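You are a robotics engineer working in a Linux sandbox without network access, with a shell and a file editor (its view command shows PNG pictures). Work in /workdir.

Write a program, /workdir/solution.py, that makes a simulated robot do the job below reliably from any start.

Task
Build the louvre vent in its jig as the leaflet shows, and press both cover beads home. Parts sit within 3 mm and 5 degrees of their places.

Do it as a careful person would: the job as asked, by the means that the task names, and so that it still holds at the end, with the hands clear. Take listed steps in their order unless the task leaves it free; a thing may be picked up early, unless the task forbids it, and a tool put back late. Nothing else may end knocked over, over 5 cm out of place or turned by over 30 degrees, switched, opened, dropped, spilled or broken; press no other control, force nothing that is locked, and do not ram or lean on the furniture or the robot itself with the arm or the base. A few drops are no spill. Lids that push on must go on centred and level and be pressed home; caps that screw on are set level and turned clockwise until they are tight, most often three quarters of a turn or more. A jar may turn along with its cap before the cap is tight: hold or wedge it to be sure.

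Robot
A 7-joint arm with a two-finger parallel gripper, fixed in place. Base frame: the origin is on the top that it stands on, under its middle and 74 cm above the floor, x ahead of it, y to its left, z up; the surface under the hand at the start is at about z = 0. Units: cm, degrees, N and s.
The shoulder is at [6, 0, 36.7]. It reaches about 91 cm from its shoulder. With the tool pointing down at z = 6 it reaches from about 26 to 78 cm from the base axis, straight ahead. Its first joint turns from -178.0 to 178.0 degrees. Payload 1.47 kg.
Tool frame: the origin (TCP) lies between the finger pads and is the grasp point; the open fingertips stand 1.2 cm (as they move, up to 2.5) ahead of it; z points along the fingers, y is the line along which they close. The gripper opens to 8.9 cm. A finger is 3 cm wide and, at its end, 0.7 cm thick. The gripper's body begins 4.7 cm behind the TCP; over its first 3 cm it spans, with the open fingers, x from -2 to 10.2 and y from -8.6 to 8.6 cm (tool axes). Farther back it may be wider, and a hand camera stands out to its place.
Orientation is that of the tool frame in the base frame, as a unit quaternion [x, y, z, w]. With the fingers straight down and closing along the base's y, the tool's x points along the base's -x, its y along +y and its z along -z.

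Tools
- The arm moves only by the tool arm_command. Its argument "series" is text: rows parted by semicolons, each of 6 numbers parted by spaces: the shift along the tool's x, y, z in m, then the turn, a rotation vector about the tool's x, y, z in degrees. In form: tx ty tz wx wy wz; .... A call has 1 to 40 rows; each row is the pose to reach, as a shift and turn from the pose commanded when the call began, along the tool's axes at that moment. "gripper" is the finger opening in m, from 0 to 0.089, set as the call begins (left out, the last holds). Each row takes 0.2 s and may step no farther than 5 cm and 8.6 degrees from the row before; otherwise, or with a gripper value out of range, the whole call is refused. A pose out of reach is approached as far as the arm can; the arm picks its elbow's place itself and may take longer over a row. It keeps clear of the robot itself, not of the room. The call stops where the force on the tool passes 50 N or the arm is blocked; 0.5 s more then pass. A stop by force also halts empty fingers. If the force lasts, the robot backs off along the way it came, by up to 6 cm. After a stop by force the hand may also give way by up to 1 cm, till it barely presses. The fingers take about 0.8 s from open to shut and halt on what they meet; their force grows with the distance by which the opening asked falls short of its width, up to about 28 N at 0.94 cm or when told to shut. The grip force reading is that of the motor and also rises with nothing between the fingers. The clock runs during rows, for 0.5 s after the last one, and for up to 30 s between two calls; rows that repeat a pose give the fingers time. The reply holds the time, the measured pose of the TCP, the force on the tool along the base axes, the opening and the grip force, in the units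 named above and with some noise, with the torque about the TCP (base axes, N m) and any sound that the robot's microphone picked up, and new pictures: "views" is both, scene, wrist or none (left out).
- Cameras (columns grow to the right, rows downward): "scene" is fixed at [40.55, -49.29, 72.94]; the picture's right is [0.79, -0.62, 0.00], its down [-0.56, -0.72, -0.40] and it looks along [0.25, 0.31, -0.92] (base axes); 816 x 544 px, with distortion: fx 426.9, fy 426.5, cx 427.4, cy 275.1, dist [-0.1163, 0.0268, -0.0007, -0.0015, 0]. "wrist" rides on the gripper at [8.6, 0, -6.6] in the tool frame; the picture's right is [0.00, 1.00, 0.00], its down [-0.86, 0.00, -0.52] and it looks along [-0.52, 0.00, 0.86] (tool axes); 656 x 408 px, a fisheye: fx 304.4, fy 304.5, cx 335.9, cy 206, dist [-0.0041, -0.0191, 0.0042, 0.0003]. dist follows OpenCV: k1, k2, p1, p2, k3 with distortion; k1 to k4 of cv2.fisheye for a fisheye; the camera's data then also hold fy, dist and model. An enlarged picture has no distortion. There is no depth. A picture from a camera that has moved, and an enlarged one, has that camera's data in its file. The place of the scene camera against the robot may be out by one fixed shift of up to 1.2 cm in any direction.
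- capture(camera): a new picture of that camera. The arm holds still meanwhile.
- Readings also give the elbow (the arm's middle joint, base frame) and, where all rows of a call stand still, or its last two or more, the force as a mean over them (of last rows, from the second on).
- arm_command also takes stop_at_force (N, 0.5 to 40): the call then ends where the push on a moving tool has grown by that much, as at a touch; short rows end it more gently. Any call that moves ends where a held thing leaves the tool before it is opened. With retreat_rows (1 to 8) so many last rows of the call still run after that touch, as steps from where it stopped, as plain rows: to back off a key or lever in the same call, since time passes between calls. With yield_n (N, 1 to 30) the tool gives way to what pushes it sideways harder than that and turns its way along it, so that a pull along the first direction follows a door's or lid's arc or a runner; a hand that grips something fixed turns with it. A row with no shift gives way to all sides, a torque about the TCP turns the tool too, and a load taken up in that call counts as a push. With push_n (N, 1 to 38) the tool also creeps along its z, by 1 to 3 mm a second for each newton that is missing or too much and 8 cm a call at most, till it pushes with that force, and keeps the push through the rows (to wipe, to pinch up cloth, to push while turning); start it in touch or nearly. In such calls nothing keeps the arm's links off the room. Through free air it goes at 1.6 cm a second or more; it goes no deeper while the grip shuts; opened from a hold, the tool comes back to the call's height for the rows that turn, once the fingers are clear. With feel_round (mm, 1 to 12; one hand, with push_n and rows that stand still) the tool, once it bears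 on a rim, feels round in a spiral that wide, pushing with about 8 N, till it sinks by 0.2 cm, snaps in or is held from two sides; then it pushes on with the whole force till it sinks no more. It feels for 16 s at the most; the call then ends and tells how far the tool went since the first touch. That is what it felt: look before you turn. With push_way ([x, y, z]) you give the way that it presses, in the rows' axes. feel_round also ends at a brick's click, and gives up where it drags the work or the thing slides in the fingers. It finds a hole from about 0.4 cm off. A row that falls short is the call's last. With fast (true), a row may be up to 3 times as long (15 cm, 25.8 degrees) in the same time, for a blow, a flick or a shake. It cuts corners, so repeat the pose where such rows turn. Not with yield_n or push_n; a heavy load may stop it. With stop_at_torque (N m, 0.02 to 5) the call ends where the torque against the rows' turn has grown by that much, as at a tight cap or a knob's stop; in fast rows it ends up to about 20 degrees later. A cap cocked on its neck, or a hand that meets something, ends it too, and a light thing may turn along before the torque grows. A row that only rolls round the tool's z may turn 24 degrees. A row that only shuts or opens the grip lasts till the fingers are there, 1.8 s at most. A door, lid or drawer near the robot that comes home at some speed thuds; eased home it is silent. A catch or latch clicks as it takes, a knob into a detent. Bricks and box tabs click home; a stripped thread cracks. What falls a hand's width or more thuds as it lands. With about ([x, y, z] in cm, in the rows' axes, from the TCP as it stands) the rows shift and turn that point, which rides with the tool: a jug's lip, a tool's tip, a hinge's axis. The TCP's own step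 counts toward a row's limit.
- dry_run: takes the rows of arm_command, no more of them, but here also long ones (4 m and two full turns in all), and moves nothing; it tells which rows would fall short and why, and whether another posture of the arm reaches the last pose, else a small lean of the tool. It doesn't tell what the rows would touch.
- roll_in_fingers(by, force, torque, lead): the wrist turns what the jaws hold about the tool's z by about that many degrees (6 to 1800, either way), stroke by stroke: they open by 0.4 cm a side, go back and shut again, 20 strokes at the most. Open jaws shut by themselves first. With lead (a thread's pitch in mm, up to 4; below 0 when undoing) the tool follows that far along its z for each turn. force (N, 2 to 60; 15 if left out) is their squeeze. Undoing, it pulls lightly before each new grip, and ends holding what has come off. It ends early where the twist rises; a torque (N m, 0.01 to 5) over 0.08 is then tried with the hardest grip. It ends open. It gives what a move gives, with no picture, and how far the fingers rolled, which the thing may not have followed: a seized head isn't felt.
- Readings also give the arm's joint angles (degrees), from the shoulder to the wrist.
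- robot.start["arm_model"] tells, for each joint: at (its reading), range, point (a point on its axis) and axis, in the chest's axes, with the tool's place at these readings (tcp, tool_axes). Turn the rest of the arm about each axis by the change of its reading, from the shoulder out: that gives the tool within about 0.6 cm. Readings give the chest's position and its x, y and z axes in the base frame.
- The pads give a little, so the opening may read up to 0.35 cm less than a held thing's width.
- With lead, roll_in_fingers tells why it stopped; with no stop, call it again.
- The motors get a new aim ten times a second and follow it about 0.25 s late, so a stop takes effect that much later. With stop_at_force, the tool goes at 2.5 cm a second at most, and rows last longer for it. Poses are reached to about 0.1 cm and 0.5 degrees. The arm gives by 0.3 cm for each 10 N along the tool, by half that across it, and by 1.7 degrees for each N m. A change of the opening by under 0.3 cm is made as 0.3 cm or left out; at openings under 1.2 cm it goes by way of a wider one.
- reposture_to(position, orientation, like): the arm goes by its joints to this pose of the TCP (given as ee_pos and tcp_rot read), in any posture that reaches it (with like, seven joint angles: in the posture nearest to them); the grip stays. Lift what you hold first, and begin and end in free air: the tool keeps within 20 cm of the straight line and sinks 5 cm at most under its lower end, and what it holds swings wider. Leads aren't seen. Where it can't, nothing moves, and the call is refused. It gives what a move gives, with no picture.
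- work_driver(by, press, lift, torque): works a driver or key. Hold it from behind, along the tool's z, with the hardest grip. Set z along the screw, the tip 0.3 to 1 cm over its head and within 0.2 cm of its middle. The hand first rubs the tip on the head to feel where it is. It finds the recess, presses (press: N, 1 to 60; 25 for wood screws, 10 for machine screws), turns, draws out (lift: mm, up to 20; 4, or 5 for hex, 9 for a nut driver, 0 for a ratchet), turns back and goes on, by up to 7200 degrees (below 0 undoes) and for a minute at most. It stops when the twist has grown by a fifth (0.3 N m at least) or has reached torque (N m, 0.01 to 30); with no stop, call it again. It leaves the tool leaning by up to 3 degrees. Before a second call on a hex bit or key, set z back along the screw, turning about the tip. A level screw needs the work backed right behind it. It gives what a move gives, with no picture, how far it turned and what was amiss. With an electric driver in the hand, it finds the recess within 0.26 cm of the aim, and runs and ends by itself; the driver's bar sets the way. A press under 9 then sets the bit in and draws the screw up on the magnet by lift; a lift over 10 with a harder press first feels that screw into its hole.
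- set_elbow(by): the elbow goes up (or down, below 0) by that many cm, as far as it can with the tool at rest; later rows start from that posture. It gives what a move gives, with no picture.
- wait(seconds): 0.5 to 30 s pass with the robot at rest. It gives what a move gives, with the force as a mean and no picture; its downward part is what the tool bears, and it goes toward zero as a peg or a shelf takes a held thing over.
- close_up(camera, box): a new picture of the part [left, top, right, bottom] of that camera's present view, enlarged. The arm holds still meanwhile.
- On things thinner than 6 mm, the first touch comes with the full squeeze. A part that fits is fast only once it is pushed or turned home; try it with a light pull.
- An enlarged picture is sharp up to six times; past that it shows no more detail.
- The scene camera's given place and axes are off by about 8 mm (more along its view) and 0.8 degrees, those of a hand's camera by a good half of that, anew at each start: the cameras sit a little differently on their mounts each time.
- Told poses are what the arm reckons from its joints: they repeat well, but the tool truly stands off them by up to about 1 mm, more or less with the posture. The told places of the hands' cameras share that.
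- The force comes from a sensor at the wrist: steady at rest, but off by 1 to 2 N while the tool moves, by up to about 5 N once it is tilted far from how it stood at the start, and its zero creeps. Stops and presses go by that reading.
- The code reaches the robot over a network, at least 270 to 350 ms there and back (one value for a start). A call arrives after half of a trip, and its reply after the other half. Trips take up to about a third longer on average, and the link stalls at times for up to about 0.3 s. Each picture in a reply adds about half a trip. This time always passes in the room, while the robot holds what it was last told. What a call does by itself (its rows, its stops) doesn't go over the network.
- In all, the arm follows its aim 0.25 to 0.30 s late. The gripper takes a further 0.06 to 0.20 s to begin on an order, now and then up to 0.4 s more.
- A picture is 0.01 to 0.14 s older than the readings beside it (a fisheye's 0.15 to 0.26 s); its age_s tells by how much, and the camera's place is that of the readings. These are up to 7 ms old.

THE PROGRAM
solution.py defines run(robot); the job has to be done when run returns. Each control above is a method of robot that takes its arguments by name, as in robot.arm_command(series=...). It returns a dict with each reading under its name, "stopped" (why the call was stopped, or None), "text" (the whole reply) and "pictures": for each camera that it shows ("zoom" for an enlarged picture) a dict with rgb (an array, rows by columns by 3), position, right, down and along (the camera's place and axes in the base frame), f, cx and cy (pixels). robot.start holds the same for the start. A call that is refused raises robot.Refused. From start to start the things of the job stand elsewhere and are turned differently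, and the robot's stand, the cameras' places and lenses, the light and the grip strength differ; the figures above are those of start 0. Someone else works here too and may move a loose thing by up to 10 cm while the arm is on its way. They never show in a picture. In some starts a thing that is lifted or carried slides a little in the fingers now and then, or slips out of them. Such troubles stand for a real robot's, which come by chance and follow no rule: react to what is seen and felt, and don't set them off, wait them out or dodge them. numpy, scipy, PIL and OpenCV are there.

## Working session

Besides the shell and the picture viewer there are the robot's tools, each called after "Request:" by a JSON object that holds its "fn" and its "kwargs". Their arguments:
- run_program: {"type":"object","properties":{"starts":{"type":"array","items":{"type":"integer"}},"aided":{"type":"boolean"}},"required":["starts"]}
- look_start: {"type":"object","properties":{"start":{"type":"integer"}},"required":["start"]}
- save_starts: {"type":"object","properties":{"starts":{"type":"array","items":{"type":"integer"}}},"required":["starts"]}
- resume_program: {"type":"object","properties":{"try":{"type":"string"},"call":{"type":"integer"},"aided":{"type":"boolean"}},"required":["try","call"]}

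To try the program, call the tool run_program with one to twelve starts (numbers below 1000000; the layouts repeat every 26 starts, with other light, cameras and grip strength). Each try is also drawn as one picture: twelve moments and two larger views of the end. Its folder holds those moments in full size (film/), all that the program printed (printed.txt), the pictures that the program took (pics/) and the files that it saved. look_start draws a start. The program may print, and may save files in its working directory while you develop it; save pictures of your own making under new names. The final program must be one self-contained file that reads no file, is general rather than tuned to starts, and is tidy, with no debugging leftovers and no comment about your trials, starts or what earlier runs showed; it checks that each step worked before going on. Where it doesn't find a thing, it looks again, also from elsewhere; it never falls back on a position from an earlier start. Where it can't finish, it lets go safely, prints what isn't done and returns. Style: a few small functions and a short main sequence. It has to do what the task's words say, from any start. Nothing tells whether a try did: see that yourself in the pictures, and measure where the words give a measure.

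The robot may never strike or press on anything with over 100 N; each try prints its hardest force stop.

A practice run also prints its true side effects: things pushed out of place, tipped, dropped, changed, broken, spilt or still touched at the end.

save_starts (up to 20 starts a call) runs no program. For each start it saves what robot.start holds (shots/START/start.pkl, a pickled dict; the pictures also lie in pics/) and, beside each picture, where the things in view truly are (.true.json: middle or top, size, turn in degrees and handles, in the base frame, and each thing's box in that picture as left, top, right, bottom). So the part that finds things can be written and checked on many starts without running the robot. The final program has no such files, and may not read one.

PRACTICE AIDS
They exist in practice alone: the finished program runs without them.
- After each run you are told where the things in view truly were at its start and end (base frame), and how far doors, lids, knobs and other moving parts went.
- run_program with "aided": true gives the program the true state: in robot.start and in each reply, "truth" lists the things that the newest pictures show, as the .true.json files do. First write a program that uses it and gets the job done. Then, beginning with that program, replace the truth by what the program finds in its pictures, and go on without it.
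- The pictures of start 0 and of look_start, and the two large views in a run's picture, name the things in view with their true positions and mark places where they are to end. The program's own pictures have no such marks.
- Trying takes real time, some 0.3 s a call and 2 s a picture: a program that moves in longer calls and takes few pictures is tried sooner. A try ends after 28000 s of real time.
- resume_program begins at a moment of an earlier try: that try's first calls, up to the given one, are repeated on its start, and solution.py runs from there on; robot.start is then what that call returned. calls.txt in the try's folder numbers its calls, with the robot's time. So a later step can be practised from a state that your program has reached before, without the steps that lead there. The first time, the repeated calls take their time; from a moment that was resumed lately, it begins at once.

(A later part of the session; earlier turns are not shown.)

```bash
cd /workdir && sed -n 960,1330p solution.py
```

```text
        self.note_jig(fit(views, JIG, jig, [1, 1, 0.2, 0.3, 0.3, 2])[0])
        leaflet, share = fit(views, LEAFLET, self.jig @ shift(-4, 22.7), [5, 1.5, 0.2, 0.3, 0.3, 2.5])
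        self.card = moved(leaflet, LEAFLET.boxes, 0.3)
        if share < 0.25:  # its edges are unclear, so a wider strip behind the jig is kept out of
            self.card = moved(self.jig @ shift(-4, 22), [(m, h + [8, 0, 0]) for m, h in LEAFLET.boxes])
        for view in views:
            view.blockers += self.card

    def note_jig(self, jig):
        self.jig = shift(*jig[:2, 3]) @ turn(z=heading(jig))
        self.fixtures = STAND + [BENCH] + moved(self.jig, JIG.boxes + RESTS + RACK + [WALL])
        for slat, slot in zip(self.named("slat"), SLOTS):
            slat.pose = self.jig @ slot @ shift(z=SLAT.size[2])

    def calibrate(self, far):
        """Finds the camera's true place on the hand from pictures of the jig from all round."""
        corners, near = rectangle(15, 10.4, 1), []
        for _ in range(5):
            near.append(self.view(apply(self.jig, corners * 1.05), 15, unlike=near))
        seen = [apply(inv(view.pose()) @ fit([view], JIG, self.jig, [0.6, 0.6, 0.6, 0.5, 0.5, 1])[0], corners)
                for view in near]

        def misfit(x):
            true = apply(self.jig @ shift(*x[6:8]) @ turn(z=x[8]), corners)
            return np.r_[np.ravel([apply(view.told @ offset(x[:6]), points) - true
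                                   for view, points in zip(near, seen)]), 0.2 * x[:6]]

        x = least_squares(misfit, np.zeros(9), loss="soft_l1", f_scale=0.1).x
        self.error[:], jig = offset(x[:6]), self.jig @ shift(*x[6:8]) @ turn(z=x[8])
        for _ in range(2):
            jig, share = fit(near + far, JIG, jig, [0.15, 0.15, 0.01, 0.02, 0.02, 0.4], [], [0.5] * 6)
        if share < 0.4:
            raise Trouble("the jig's edges are not clear in the pictures")
        self.note_jig(jig)

    def survey(self):
        """Finds the jig and all the parts; if that fails, it looks again from other places."""
        for first in (-100, -113, -106):
            try:
                views = self.sweep(first)
                self.find_jig(views)
                self.find_loose_parts(views)
                self.calibrate(views)
                return self.find_loose_parts(views)
            except Trouble as trouble:
                print(f"Mishap in looking round: {trouble}.")
        raise Trouble("the jig has not been found")

    def find_loose_parts(self, views):
        """Finds roughly where each loose part lies on the bench."""
        chart = Chart(views, self.bench, (30, 8), 85)
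        known = [part for part in self.parts if part.state != "loose"]
        for part in [part for part in self.parts if part.state == "loose"]:
            taken = [other.footprint() for other in known if other.shape.tint == part.shape.tint]
            length, width, height = part.shape.size
            top = chart.best(part.shape.tint, length, width, max(height, 1.5), taken)[1]
            part.pose = fit(views, part.shape, top, ROUGHLY)[0]
            known.append(part)

    def backdrops(self, views, part, middle, reach):
        """What the views show of a part that lies on the bench's top within some reach of a point."""
        others = [other for other in self.parts if other is not part]
        backdrops = [Backdrop(view, self.bench, part.shape.tint, self.fixtures, others) for view in views]
        for backdrop in backdrops:
            near = (norm(backdrop.ends - middle, axis=1) < reach) & (backdrop.ends[:, 2] < 7)
            backdrop.worth[(backdrop.worth > 0) & ~(near & self.on_bench(backdrop.ends))] = 0
        return backdrops

    def locate(self, part):
        """Finds just how a loose part lies. If it is not where it was, it is sought farther and farther round."""
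        last = part.middle()
        for attempt, reach in enumerate((25, 25, 150, 0)):
            if self.inspect(part, 17 + attempt, 30 * attempt):
                return
            if reach:
                views = self.sweep(-104) if reach > 25 else self.circle(last, 60 * attempt)
                backdrops = self.backdrops(views, part, last, reach)
                outlines = match_outline(backdrops, PLAIN[part.name], part.pose, self.arm.random)
                part.pose = next(iter(outlines), part.pose)
        raise NoWay("it is not to be found")

    def circle(self, middle, first):
        """Wide pictures of a spot from three sides."""
        outward = turn(z=np.degrees(np.arctan2(middle[1], middle[0])) + first)
        return [self.view(middle + rectangle(16, 16, 0), 28, bearing=apply(outward @ turn(z=angle), [0.7, 0, 1]))
                for angle in (-120, 0, 120)]

    def inspect(self, part, distance, angle):
        """Looks closely from two sides at where a part is thought to lie; tells whether it is clearly there."""
        middle, standing = part.middle(), abs(part.pose[2, 0]) > 0.8
        facing = turn(z=heading(part.pose @ turn(y=-90 * standing)) + angle)
        views = [self.view(middle + (part.corners() - middle) * 1.15, distance, [part],
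                           bearing=apply(facing, [0.9 * standing, lean, 1])) for lean in (-0.5, 0.5)]
        backdrops = self.backdrops(views, part, middle, 20)
        outlines = match_outline(backdrops, PLAIN[part.name], part.pose, self.arm.random)
        shape, pose, sureness = recognise(views, backdrops, part, outlines, self.boxes(part))
        found = Part(shape, pose)
        sunk = -clearance(skin(found.boxes(), 1), self.fixtures)
        if sureness < 1.35 or sunk > 0.6 or norm(found.middle() - middle) > 5:
            return False
        part.shape, part.pose = shape, pose
        return True

    def confirm(self, part):
        """Checks from where the hand stands that a part has not been moved. A slat may have tilted in its slot."""
        views, shape, boxes = [self.look(part.corners())], part.shape, self.boxes(part)
        fits = [fit(views, shape, part.pose, spread, boxes) for spread in (NEARLY, CLOSELY)]
        if shape is SLAT and fits[0][1] < 0.85:
            slot = shift(*part.middle()[:2], 1.1) @ turn(z=heading(self.jig))
            fits += [fit(views, shape, slot @ turn(y=tilt) @ inv(slot) @ part.pose, 2 * NEARLY, boxes)
                     for tilt in (-10.5, -7, -3.5, 3.5, 7, 10.5)]
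        pose, share = max(fits, key=lambda found: found[1])
        if share < 0.55:
            raise Trouble("it is not where it was")
        part.pose = pose
        for spin in EITHER_WAY if part.name == "side" else []:
            if fit(views, shape, pose @ spin @ rolled(shape, 180), CLOSELY, boxes)[1] > share + 0.08:
                raise Trouble("it is the other way up")


# ---------------------------------------------------------------- where the parts belong

class Place:
    """A part's place in the vent, and the parts that hold it there.

    `way` lists the part's offsets from the place on its way in: just above it, in the mouth,
    and on down. `aside` leads from the first of these to a spot where both are in sight.
    `play` is about how far the part may be off and still go in.
    """

    def __init__(self, pose, mates, way, aside, play=0.12):
        self.pose, self.mates, self.way, self.aside, self.play = pose, mates, way, aside, play

    def entry(self):
        return [shift(*self.aside) @ self.pose @ self.way[0]] + [self.pose @ step for step in self.way]


def hand_of(side):
    return 1 if side.shape is SIDES[1] else -1


def spanning(sides, x, z):
    """The frame midway between the near and the far side, at (x, z) of theirs."""
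    near, far = (apply(side.pose, [x, 0, z]) for side in sides)
    return shift(*(near + far) / 2) @ turn(z=heading(sides[0].pose))


def side_place(jig, side):
    """A side goes in with its left end first, and is led down along the jig's two walls."""
    hand, tilt = hand_of(side), shift(z=-4) @ turn(y=-2) @ shift(z=4)
    way = [shift(0.35, 0.3 * hand, 1.9) @ tilt, shift(0.35, 0.3 * hand, 1.05) @ tilt,
           shift(-0.05, 0.3 * hand, 1.05) @ tilt, shift(-0.05, 0.3 * hand, 0.6),
           shift(-0.02, -0.06 * hand, 0.6), shift(-0.02, -0.04 * hand, -0.03)]
    return Place(jig.pose @ shift(-0.04, -7.12 * hand, 4.8), [jig], way, 4.2 * hand * jig.pose[:3, 1])


def end_place(sides, x):
    return Place(spanning(sides, x, 0) @ turn(z=90), sides, [shift(z=z) for z in (4.3, 3.2, 0)], 0.4 * UP, 0.04)


def slat_place(sides, x):
    """Beside the right end there is no room for the fingers, so that slat is let go early."""
    pose = spanning(sides, x, -1.83) @ turn(y=LEAN) @ shift(z=2.1) @ turn(z=90)
    return Place(pose, sides, [shift(z=z) for z in (5, 3.9, 2.8 * (x == SEATS[0]))], 0.4 * UP)


def bead_place(side):
    way = [shift(z=z) for z in (1.05, 0.5, 0.3)]
    return Place(side.pose @ shift(z=1), [side], way, 4.5 * hand_of(side) * side.pose[:3, 1])


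# ---------------------------------------------------------------- planning

# For each kind of part: how deep the fingers may reach down it, and where along it (toward
# the camera) they may take it. The best comes first.
GRIPS = {"side": ((2.4, 1.7), (0, -3, 3, -6, 6)), "end": ((2.4, 1.7), (1, -1, 3.5, -3.5)),
         "slat": ((1.55, 1.1), (1, -1, 3, -3, 4.5, -4.5)), "bead": ((1.1, 0.75), (PEG, 7.5, 0, -PEG, -7.5))}
PITCHES = range(-45, 46, 15)
CARRY_HEIGHT = 9.5


def sine(angle):
    return abs(np.sin(np.radians(angle)))


def chance(arm, part, most=5):
    """The more tries a part has taken, the more chance has a say, so that a bad choice is not repeated."""
    return arm.random.uniform(0, min(most, part.tries / 2))


def upper_face(part):
    """Which of the long faces is up; a bead that leans on its pegs counts as lying on its edge."""
    return max((0, 1, -1, 2), key=lambda k: (part.pose @ face(part.shape, k)[0])[2, 2] + 0.25 * (k % 2))


def symmetries(shape):
    """The turns after which a part fits its place as before."""
    spins = EITHER_WAY[:1 if shape.name == "side" else 2]
    return spins + [spin @ rolled(shape, 180) for spin in spins if shape in (END, SLAT)]


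class Hold:
    """A way to hold a part from one of its faces.

    `reach` and `grasp` are the tool's poses in the part's frame before and after the fingers shut.
    `bite` tells how much of the part they get, `doubt` how far it may shift as they do.
    """

    def __init__(self, shape, quarters, flip, depth, along, pitch, lean, spin):
        depths, places = GRIPS[shape.name]
        frame, self.width, height = face(shape, quarters)
        self.penalty = (abs(along - places[0]) / 4 + (pitch / (15 if height < 1.5 else 25)) ** 2
                        + abs(lean) / 8 + 1.5 * (depth < depths[0]))
        self.margin = 0.2 if height > 0.8 else -0.05
        depth -= (1.5 if height < 1.5 else 0.5) * sine(pitch)
        if quarters:
            depth = min(depth + 0.3, height - max(0.08, self.margin + 0.05) - 1.5 * sine(pitch))
        tip = frame @ turn(z=flip) @ shift(along, 0, -depth)
        tool = DOWN @ turn(y=pitch) @ shift(z=-fingertip(self.width))
        in_slot = shape is SLAT and not quarters  # there it tilts till it lies flat on the pads
        pivot = (3.4 - depth) * in_slot
        self.reach = spin @ tip @ shift(z=-pivot) @ turn(x=lean) @ shift(z=pivot) @ tool
        self.grasp = tip @ turn(x=0 if in_slot else lean / 2) @ tool
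        self.slack, self.bite = (depth + pivot) * sine(lean), depth + sine(pitch) - self.width / 2 * sine(lean)
        self.back = apply(turn(y=-pitch), -UP)
        doubt = abs(lean) * (not in_slot) * np.array([0, 0.015, 0.01, 0.35, 0, 0])
        self.doubt, self.axes = doubt, [0, 2, 1, 3, 5, 4] if quarters % 2 else list(range(6))

    def withdrawn(self, tool, distance):
        """The tool's pose drawn back from the face."""
        return tool @ shift(*distance * self.back)


def holds(part, quarters, leans, spins):
    """The holds on a face that get enough of the part, and come neither from below nor lying over."""
    depths, places = GRIPS[part.name]
    if part.shape is BEAD and quarters:  # clear of its pegs, and also by an end that will overhang its perch
        places = (7.5, 0, -7.5, 10.7, -10.7)
    choices = [Hold(part.shape, quarters, *choice)
               for choice in product((0, 180), depths, places, PITCHES, leans, spins)]
    return [hold for hold in choices for upward in [part.pose[2] @ hold.reach]
            if hold.bite > 0.25 and abs(upward[1]) < 0.85 and upward[2] < 0.1]


def raised(pose, part):
    """The part's pose lifted to the carrying height."""
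    return shift(z=max(0, CARRY_HEIGHT - part.corners(pose)[:, 2].min())) @ pose


def exits(part, boxes):
    """A few ways for a part from where it lies to the carrying height.

    It comes free where it scrapes least, straight up or along one of its own axes; then it may go out sideways.
    """
    points = skin(part.shape.boxes, 0.5)

    def scrape(way, margin):
        gaps = distances(np.array([apply(pose, points) for pose in path(way, 0.7)]), boxes)
        return np.maximum(margin - gaps, 0).sum(1).max()

    axes = [axis for axis in (*part.pose[:3, :3].T, *-part.pose[:3, :3].T) if 0.15 < axis[2] < 0.98]
    lows = [shift(*step) @ part.pose for step in [2.1 * UP] + [far * axis for far in (2.1, 4) for axis in axes]]
    low = min(lows, key=lambda low: scrape([part.pose, low], 0) + scrape([low], 0.3) / 3 + (low is not lows[0]))
    outs = [shift(*apply(turn(z=heading(low) + angle), [distance, 0, 0])) @ low
            for distance, angle in [(0, 0), *product((3, 6, 9, 13), range(0, 360, 45))]]
    ways, least = ([part.pose, low, out, raised(out, part)] for out in outs), scrape([low], 0.3)
    return list(islice((way for way in ways if scrape(way[1:], 0.3) <= least + 0.1), 4))


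def free(poses, boxes, opening, margin):
    return all(clearance(apply(pose, hand_skin(round(opening, 1))), boxes) >= margin for pose in poses)


def passable(arm, way, postures, boxes, opening, margin):
    """The arm's posture at the end of a way of the tool, or None if it cannot go that way."""
    if free(path(way), boxes, opening, margin) and free(path(way), STAND[:4], opening, 0.99):
        for posture in postures:
            followed = arm.kinematics.follow(posture, path(way))
            if followed is not None and arm.limb_room(followed, boxes).min() > 0.5:
                return followed[-1]


class Plan:
    """How to take a part, and the way on which it is put down again.

    `entries` are the ways to choose from, each a list of the part's poses, with a penalty.
    """

    def __init__(self, arm, scene, part, choices, entries):
        self.arm, self.part, self.boxes = arm, part, scene.boxes(part)
        self.exits = exits(part, self.boxes)
        if choices and entries and self.exits:
            postures, costs = arm.kinematics.postures([part.pose @ hold.reach for hold in choices])
            costs = costs[:, 0] + [hold.penalty + chance(arm, part, 1.5) for hold in choices]
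            if len(entries) == 1:
                costs += arm.kinematics.postures([entries[0][0][-1] @ hold.grasp for hold in choices])[1][:, 0]
            for k in np.argsort(costs)[:np.isfinite(costs).sum()]:
                self.hold = choices[k]
                if self.can_pick(postures[k]) and self.can_place(entries):
                    return
        raise NoWay("there is no way to take it from where it lies")

    def can_pick(self, postures):
        arm, hold, tool = self.arm, self.hold, self.part.pose @ self.hold.reach
        if clearance(apply(inv(hold.grasp), skin(self.part.shape.boxes, 1)), BODY) < 0.6:
            return False
        for gap in (0.7, 0.35):
            self.opening, way = hold.width + 2 * (gap + hold.slack), [tool, hold.withdrawn(tool, 8)]
            self.pick_posture = passable(arm, way, postures, self.boxes, self.opening, hold.margin)
            for way in self.exits if self.pick_posture is not None else []:
                self.exit = [pose @ hold.reach for pose in way]
                if passable(arm, self.exit, [self.pick_posture], self.boxes, hold.width, hold.margin) is not None:
                    return True
        return False

    def can_place(self, entries):
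        arm, grasp, opening = self.arm, self.hold.grasp, self.hold.width + 0.7
        entries = [(entry, penalty) for entry, penalty in entries if free([entry[-1] @ grasp], self.boxes, opening, 0)]
        if entries:
            postures, costs = arm.kinematics.postures([entry[-1] @ grasp for entry, _ in entries])
            costs = costs[:, 0] + [penalty + chance(arm, self.part) for _, penalty in entries]
            for k in np.argsort(costs)[:np.isfinite(costs).sum()]:
                self.entry = [raised(entries[k][0][0], self.part), *entries[k][0]]
                way = [pose @ grasp for pose in self.entry[::-1]]
                way.insert(0, self.hold.withdrawn(way[0], 8))
                self.place_posture = passable(arm, way, postures[k], self.boxes, opening, 0)
                if self.place_posture is not None:
                    return True
        return False


def plan_to_place(arm, scene, part, place):
    """A plan that takes a part by its top straight to its place."""
    leans = (0, -7, 7, -13, 13) if part.shape is SLAT else (0,)
    choices = [] if part.shape is BEAD and upper_face(part) else holds(part, 0, leans, symmetries(part.shape))
    return Plan(arm, scene, part, choices, [(place.entry(), 0)])


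def perches(scene, part, length, width):
    """Where a part may be put down for a new grip: frames under the middle of a free patch of this size.

    A slat goes in the rack. A bead needs room for its pegs: it goes on the vent's ends, on its sides or on the rests.
    """
    patch = skin([box(-length / 2, length / 2, -width / 2, width / 2, 0.2, 14)], 1)
    if part.shape is SLAT:
        patch, play = skin([box(-length / 2, length / 2, -1, 1, 1.4, 14)], 0.5), (12.4 - length) / 2
        frames = [scene.jig @ slot @ shift(along)
                  for slot in SLOTS for along in ((-play, 0, play) if play > 0 else (0,))]
    elif part.shape is BEAD:
        slope = 4 * any(bead.state == "built in" for bead in scene.named("bead"))
        frames = [shift(-0.3, across, 4.8) for across in (-2.5, 0, 2.5)]
        frames += [shift(at, 8.2, 4.8) @ turn(x=-slope) @ shift(y=across - 8.2) @ turn(z=90)
                   for at in (-8.8, *SEATS - 0.3) for across in (-4.3, -2, 0, 2, 4.3)]
        frames += [shift(at, 5, 1.1) @ turn(z=90) for at in (-38.5, -36.5, -34.5)]
        frames = [scene.jig @ frame for frame in frames if norm((scene.jig @ frame)[:2, 3] - SHOULDER) < 60]
    else:
        frames = [shift(*SHOULDER) @ turn(z=bearing) @ shift(reach) @ turn(z=yaw) for bearing, reach, yaw
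                  in product(range(-100, 101, 10), (30, 38, 46, 54), range(0, 180, 90 if length > width else 45))]
        frames = [frame for frame in frames if scene.on_bench(apply(frame, patch), 3).all()]
    boxes = scene.boxes(part)
    return [frame @ spin for frame in frames if clearance(apply(frame, patch), boxes) > 0 for spin in EITHER_WAY]


def descent(pose, penalty, scene):
    return [shift(z=1.6) @ pose, pose], penalty + norm(pose[:2, 3] - scene.jig[:2, 3]) / 40


def plan_to_perch(arm, scene, part):
    """A plan that puts a part down upright within easy reach.

    A bead that has rolled over is turned back by a quarter at a time. It is let go leaning on an edge,
```

```bash
cd /workdir && sed -n 1330,1680p solution.py
```

```text
    A bead that has rolled over is turned back by a quarter at a time. It is let go leaning on an edge,
    so little that it settles on the face beside it.
    """
    bead = part.shape is BEAD
    up, entries = upper_face(part) * bead, []
    frames = perches(scene, part, *part.shape.size[:2] + ((0, 1.8) if bead else (2, 7)))
    for quarters in (1, -1) if up == 2 else (0,):
        frame, width, depth = face(part.shape, quarters)
        tipping = np.degrees(np.arctan2(width, depth))
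        for perch, share in product(frames, (-0.75, -0.55, 0.55, 0.75) if up else (0,)):
            edge = np.copysign(width / 2, share)
            pose = perch @ shift(y=-edge) @ turn(x=share * tipping) @ shift(0, edge, depth) @ inv(frame)
            entries.append(descent(pose, abs(share) * 3, scene))
    return Plan(arm, scene, part, holds(part, up, range(-24, 25, 8), symmetries(part.shape)[::2]), entries)


def plan_to_stand(arm, scene, part):
    """A plan that stands a fallen part on its end, with its top face turned where the hand can take it."""
    (length, _, height), patch = part.shape.size, 4 if part.shape is SLAT else 14
    frames = sorted(perches(scene, part, patch, patch), key=lambda frame: norm(frame[:2, 3] - scene.jig[:2, 3]))[:300]
    if not frames or part.shape is BEAD:
        raise NoWay("it cannot be stood on its end")
    regrip, costs = shift(z=length / 2 + 3.5) @ turn(y=60) @ DOWN @ turn(z=180), 0
    for back in (0, 10):
        postures, cost = arm.kinematics.postures([frame @ shift(back) @ regrip for frame in frames])
        costs += np.minimum(cost[:, 0], 5) + 5 * (arm.room(postures[:, 0], scene.boxes(part)) < 1.5)
    entries = [descent(frames[k] @ shift(z=length / 2) @ turn(y=90) @ spin @ shift(z=height / 2), costs[k], scene)
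               for k in np.argsort(costs)[:100] for spin in EITHER_WAY]
    return Plan(arm, scene, part, holds(part, upper_face(part), (0, -10, 10), EITHER_WAY[:1]), entries)


def slides(scene, part):
    """Shifts of a part on the level, each with a penalty: the best are free and lead to a roomy, handy spot."""
    points, boxes = skin(part.boxes(), 1) + 0.25 * UP, scene.boxes(part)
    around = part.middle() + skin([box(-7, 7, -7, 7, 0.3, 12)], 2)
    tight, by_card = min(0, clearance(points, boxes)) - 0.1, min(0.5, clearance(points, scene.card) - 0.05)
    for distance, angle in product((4, 8, 13), range(0, 360, 30)):
        way = apply(turn(z=heading(part.pose) + angle), [distance, 0, 0])
        swept = points + np.linspace(0, 1, 2 * distance)[:, None, None] * way
        if clearance(swept, scene.card) >= by_card and scene.on_bench(part.middle() + way, 10):
            blocked = distances(swept, boxes).min(1) < tight
            crowded = (distances(around + way, boxes) < 0).mean() + (distances(swept[-1] + UP, boxes) < 1).mean()
            remote = abs(norm((part.middle() + way)[:2] - SHOULDER) - 42)
            yield shift(*way), 30 * np.maximum.accumulate(blocked).mean() + 20 * crowded + remote / 4


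def plan_to_drag(arm, scene, part):
    """How to drag a part that cannot be gripped: the tool's pose with the fingertips on it, a posture and the shift."""
    top, boxes = part.pose @ face(part.shape, upper_face(part))[0], scene.boxes(part)
    goals, penalties = [], []
    for along, yaw, pitch in product((-0.38, -0.2, 0, 0.2, 0.38), range(0, 360, 30), range(-60, 61, 15)):
        spot = shift(*apply(top, [along * part.shape.size[0], 0, 0])) @ turn(z=yaw)
        goals.append(spot @ DOWN @ turn(y=pitch) @ shift(1.5 * np.sign(pitch), 0, -fingertip(0)))
        penalties.append((pitch / 30) ** 2 + 2 * abs(along) + chance(arm, part))
    choices = sorted(slides(scene, part), key=lambda choice: choice[1] + chance(arm, part))[:6]
    for k, posture in arm.ranked(goals, penalties):
        for slide, _ in choices:
            way = [goals[k] @ shift(z=-7), goals[k], slide @ goals[k], slide @ goals[k] @ shift(z=-7)]
            start = passable(arm, way[::-1], [posture], boxes, 0, 0.1)
            if start is not None:
                return goals[k], start, slide
    raise NoWay("there is no way to take it from where it lies")


# ---------------------------------------------------------------- handling the parts

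IN_HAND = np.array([0.12, 0.08, 0.08, 0.15, 0.4, 0.25])
SLIDING = np.array([0.4, 0.08, 0.4, 0.2, 3, 0.25])
IN_PLACE = np.array([0.12, 0.12, 0.12, 0.2, 0.2, 0.2])
# Where a part catches, the aim is varied by these multiples of its play: along, across and in its heading.
DITHER = np.array([(0, 0, 0), (0, 0, 0), (-1, 0, 0), (1, 0, 0), (0, 1, 0), (0, -1, 0), (0, 0, 6), (0, 0, -6),
                   (1.5, 0.5, 0), (-1.5, -0.5, 0), (0, 2, 0), (0, -2, 0)])


class Fitter:
    """Takes parts and puts them in their places. `held` is the part's pose in the hand, while there is one."""

    def __init__(self, arm, scene):
        self.arm, self.scene = arm, scene
        self.plan = self.held = None

    def build_in(self, parts, place_for):
        """Brings one of the parts to its place. After a mishap it looks for the part and begins anew."""
        snaps = self.arm.snaps
        for _ in range(20):
            part = min((part for part in parts if part.state != "built in"),
                       key=lambda part: part.dead_ends + part.tries // 6)
            try:
                self.let_go()
                if part.state == "loose":
                    self.scene.locate(part)
                self.bring(part, place_for(part))
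            except Trouble as trouble:
                print(f"Mishap with a part ({part.name}): {trouble}.")
                part.state = "built in" if part.shape is BEAD and self.arm.snaps > snaps else "loose"
                part.dead_ends += isinstance(trouble, NoWay)
            if part.state == "built in":
                return
            part.tries += 1
        raise Trouble(f"a part ({part.name}) could not be put in its place")

    def bring(self, part, place):
        """Puts a part in its place or, if it cannot be taken for that, down for a better grip."""
        try:
            plan = plan_to_place(self.arm, self.scene, part, place)
        except NoWay:
            return self.regrip(part)
        snaps = self.arm.snaps
        self.pick(plan)
        self.insert(place)
        self.settle(part, place)
        if part.shape is BEAD:
            self.press_home(part, snaps)
        part.state = "built in"

    def regrip(self, part):
        """Gets a part into a better position: upright, or else on its end, or at least to where there is room."""
        for planner in (plan_to_perch, plan_to_stand):
            with suppress(NoWay):
                self.pick(planner(self.arm, self.scene, part))
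                self.put_down()
                part.state = "parked" if planner is plan_to_stand and part.shape is not SLAT else "loose"
                return
        self.drag(part)

    def drag(self, part):
        arm, (goal, posture, slide) = self.arm, plan_to_drag(self.arm, self.scene, part)
        arm.grip(0)
        arm.travel(goal @ shift(z=-7), posture, self.scene.boxes())
        arm.touch([shift(z=0.6) @ goal, shift(z=-0.4) @ goal], 4)
        start = shift(z=-GIVE * 7) @ arm.aim
        arm.move(start)
        arm.touch([slide @ start], 12, 0.5)
        part.pose, part.state = arm.aim @ inv(start) @ part.pose, "loose"
        arm.line([shift(z=1) @ arm.aim, arm.aim @ shift(z=-7)])

    def pick(self, plan):
        arm, scene, part, hold = self.arm, self.scene, plan.part, plan.hold
        arm.grip(plan.opening)
        arm.travel(hold.withdrawn(part.pose @ hold.reach, 8), plan.pick_posture, scene.boxes())
        scene.confirm(part)
        goal, self.plan = part.pose @ hold.reach, plan
        if arm.touch([hold.withdrawn(goal, 4), goal], spacing=0.5) > 0.3:
            arm.move(hold.withdrawn(arm.aim, 5))
            raise Trouble("the fingers met something on their way down")
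        arm.grip(0)
        self.held = inv(hold.grasp)
        if not -0.45 < arm.opening - hold.width < 0.15 + hold.slack:
            self.release()
            raise Trouble("the fingers did not close on it")
        arm.load = moved(self.held, part.shape.boxes)
        plan.exit = [shift(*(goal - plan.exit[0])[:3, 3]) @ pose for pose in plan.exit]
        arm.move(*plan.exit[1:])

    def holding(self):
        return self.held is not None and self.arm.opening > self.plan.hold.width - 0.45

    def check_grip(self):
        self.arm.rest()
        if not self.holding():
            raise Trouble("it has slipped out of the fingers")

    def carry(self):
        """Takes the held part to the beginning of its way down."""
        arm, plan = self.arm, self.plan
        self.check_grip()
        arm.travel(plan.entry[0] @ plan.hold.grasp, plan.place_posture, self.scene.boxes(plan.part))
        self.check_grip()

    def measure_held(self, views):
        """Finds how the part sits in the fingers, in which it may have slid."""
        shape, hold, guess = self.plan.part.shape, self.plan.hold, self.arm.tcp @ self.held
        firm = fit(views, shape, guess, (IN_HAND + hold.doubt)[hold.axes])
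        slid = refit(views, shape, guess, (SLIDING + hold.doubt)[hold.axes], self.scene.bench)
        pose, share = slid if slid[1] > firm[1] + 0.02 else firm
        if share < 0.5:
            raise Trouble("the picture does not show it clearly in the fingers")
        self.held = inv(self.arm.tcp) @ pose

    def release(self):
        arm, plan = self.arm, self.plan
        plan.part.pose, arm.load, self.held = arm.tcp @ self.held, [], None
        arm.grip(max(arm.opening, plan.hold.width + plan.hold.slack) + 0.7)
        arm.line([plan.hold.withdrawn(arm.aim, 8)])

    def put_down(self):
        """Sets the held part on the perch of its plan."""
        arm = self.arm
        self.carry()
        self.measure_held([self.scene.look()])
        for miss in (0, 0.22, -0.22, 0.45, -0.45):
            above, down = (pose @ shift(y=miss) @ inv(self.held) for pose in self.plan.entry[1:])
            arm.touch([shift(z=0.5) @ above, above], spacing=0.5)
            short = arm.touch([shift(z=-0.6) @ down], 5 if self.plan.part.shape is SLAT else 3, 0.12)
            self.check_grip()
            if short < 1.2:
                return self.release()
            arm.move(above)
        raise Trouble("it cannot be put down")

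    def let_go(self):
        """Puts back what the hand holds, or else sets it down on the spot, and raises the hand."""
        arm, plan = self.arm, self.plan
        arm.rest()
        if self.holding():
            try:
                arm.move(shift(z=max(0, plan.entry[0][2, 3] - (arm.aim @ self.held)[2, 3])) @ arm.aim)
                arm.travel(plan.exit[-1], plan.pick_posture, self.scene.boxes(plan.part))
                arm.touch(plan.exit[-2::-1])
            except Trouble:
                arm.touch([shift(z=-plan.part.corners(arm.aim @ self.held)[:, 2].min()) @ arm.aim])
            self.release()
        elif self.held is not None:
            pose = arm.tcp @ self.held
            plan.part.pose = shift(*pose[:2, 3], plan.part.shape.size[2]) @ turn(z=heading(pose))
            arm.load, self.held = [], None
        if arm.aim[2, 3] < 14:
            arm.touch([shift(z=14.5 - arm.aim[2, 3]) @ arm.aim], spacing=0.5)

    def seat_seen(self, views, part, place, boxes):
        """The place as the views show it, from the parts that make it."""
        others = [b for other in self.scene.parts if other not in (part, *place.mates) for b in other.boxes()]
        return fit(views, joined(place.mates, place.pose), place.pose, IN_PLACE, others + boxes)

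    def sight(self, place):
        """Looks at the held part and at its place from one spot; gives the place as seen."""
        arm, scene, part = self.arm, self.scene, self.plan.part
        self.check_grip()
        views = [scene.look()]
        if part.shape is END:
            views.append(scene.look(apply(arm.tcp @ self.held, rectangle(6.7, 2, 0))))
        self.measure_held(views)
        seat, share = self.seat_seen(views, part, place, moved(arm.tcp @ self.held, part.shape.boxes))
        if share < 0.5:
            raise Trouble("the picture does not show its place clearly")
        return seat

    def insert(self, place):
        """Leads the held part into its place and lets it go; where it catches, it takes aim anew."""
        arm = self.arm
        self.carry()
        for x, y, yaw in place.play * DITHER:
            arm.move(place.entry()[0] @ inv(self.held))
            seat = self.sight(place) @ shift(x, y) @ turn(z=yaw)
            hover, mouth, *down = (seat @ step @ inv(self.held) for step in place.way)
            arm.move(self.plan.hold.withdrawn(hover, 0.3) @ turn(z=0.7), hover)
            slack = max(0.35, norm(difference(mouth, down[-1])[:3]) / 4)
            entered = arm.line([mouth], 0.15, stop_at_force=5) and arm.touch(down, 15, 0.2) < slack
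            self.check_grip()
            if entered:
                return self.release()
            arm.move(hover)
        raise Trouble("it does not go in")

    def deviation(self, part, place):
        """How far a part that has been let go stands off its place."""
        self.arm.rest()
        views = [self.scene.look(part.corners(place.pose))]
        seat = self.seat_seen(views, part, place, moved(place.pose, part.shape.boxes))[0]
        fits = [fit(views, part.shape, seat @ shift(z=z), IN_PLACE, self.scene.boxes(part))
                for z in np.arange(0, place.way[-1][2, 3] + 0.7, 0.45)]
        pose, share = max(fits, key=lambda found: found[1])
        off = difference(seat, pose)
        if share < 0.5 or abs(off[:2]).max() > 0.3:
            raise Trouble("it has not stayed in its place")
        return off[2]

    def settle(self, part, place):
        """Checks that a part is down in its place, and pushes it on if it has stopped short."""
        for force in (8, 14, 20, 26):
            proud = self.deviation(part, place)
            part.pose = place.pose
            if proud < (0.4 if part.shape is BEAD else 0.22):
                return
            if part.shape is BEAD:
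                break
            self.push_on(place, proud, force)
        raise Trouble("it does not go all the way down")

    def fingertips_over(self, spot, height):
        """Brings the shut fingertips above a spot on a part, or a little along it; gives the tool's pose on it."""
        arm, boxes, goals, penalties = self.arm, self.scene.boxes(), [], []
        for along, flip, pitch, lean in product((0, -3, 3), (0, 180), PITCHES, (0, -15, 15, -30, 30)):
            tip = spot @ shift(along, 0, 1.5 * sine(pitch) + 0.7 * sine(lean)) @ turn(z=flip)
            goals.append(tip @ turn(x=lean) @ DOWN @ turn(y=pitch) @ shift(z=-fingertip(0)))
            penalties.append((pitch / 20) ** 2 + abs(lean) / 6 + abs(along) * 1.5)
        arm.grip(0)
        for k, posture in arm.ranked([shift(z=height) @ goal for goal in goals], penalties):
            if arm.room(posture[None], boxes) > 1 and arm.kinematics.follow(posture, [goals[k]]) is not None:
                arm.travel(shift(z=height) @ goals[k], posture, boxes)
                return goals[k]
        raise Trouble("the fingertips cannot get there")

    def push_on(self, place, proud, force):
        """Pushes a part that stands proud along its way in, with the fingertips on its top."""
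        arm, axis = self.arm, place.pose[:3, 2]
        top = place.pose[:3, 3] + 0.3 * abs(place.pose[2, 1]) * UP
        goal = self.fingertips_over(shift(*top) @ turn(z=heading(place.pose)), proud + 4)
        arm.move(shift(*(proud + 0.3) * axis + 0.3 * UP) @ goal)
        arm.touch([shift(*proud * axis) @ goal, shift(*-0.2 * axis) @ goal], force, 0.15)
        arm.line([shift(z=9) @ arm.aim])
        arm.grip(3)

    def press_home(self, bead, snaps):
        """Presses a bead over both its pegs, harder each round, until it has been heard to snap."""
        arm = self.arm
        for deeper in (0, 0.15, 0.3):
            for x in (PEG, -PEG):
                goal = self.fingertips_over(bead.pose @ shift(x), 3)
                if not 0.12 < arm.touch([shift(z=-0.3) @ goal], 5) < 0.85:
                    raise Trouble("the fingertips do not feel it in its place")
                arm.press(38)
                if deeper:
                    arm.line([shift(z=-deeper) @ arm.aim], 0.05)
                arm.line([shift(z=3) @ goal])
            if arm.snaps > snaps:
                return
        raise Trouble("it has not snapped home")


# ---------------------------------------------------------------- the job

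def build(scene, fitter):
    """The leaflet's steps: the sides, the ends, the slats from right to left, the beads."""
    for _ in range(2):
        fitter.build_in(scene.named("side"), lambda side: side_place(Part(JIG, scene.jig), side))
    sides = sorted(scene.named("side"), key=hand_of, reverse=True)
    for x in (SOCKET, -SOCKET):
        fitter.build_in(scene.named("end"), lambda _: end_place(sides, x))
    for x in SEATS:
        fitter.build_in(scene.named("slat"), lambda _: slat_place(sides, x))
    for bead in scene.named("bead"):
        scene.locate(bead)
    beads = sorted(scene.named("bead"), key=lambda bead: bead.pose[2, 2])
    for side in sides:
        fitter.build_in(beads, lambda _: bead_place(side))


def run(robot):
    arm = Arm(robot)
    scene = Scene(robot, arm)
    fitter = Fitter(arm, scene)
    try:
        scene.survey()
        build(scene, fitter)
        print("The vent is built and both beads have snapped home.")
    except (Trouble, robot.Refused) as trouble:
        left = ", ".join(part.name for part in scene.parts if part.state != "built in")
        print(f"The vent is not finished: {trouble}. Not built in: {left}.")
    with suppress(Trouble, robot.Refused):
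        fitter.let_go()
```

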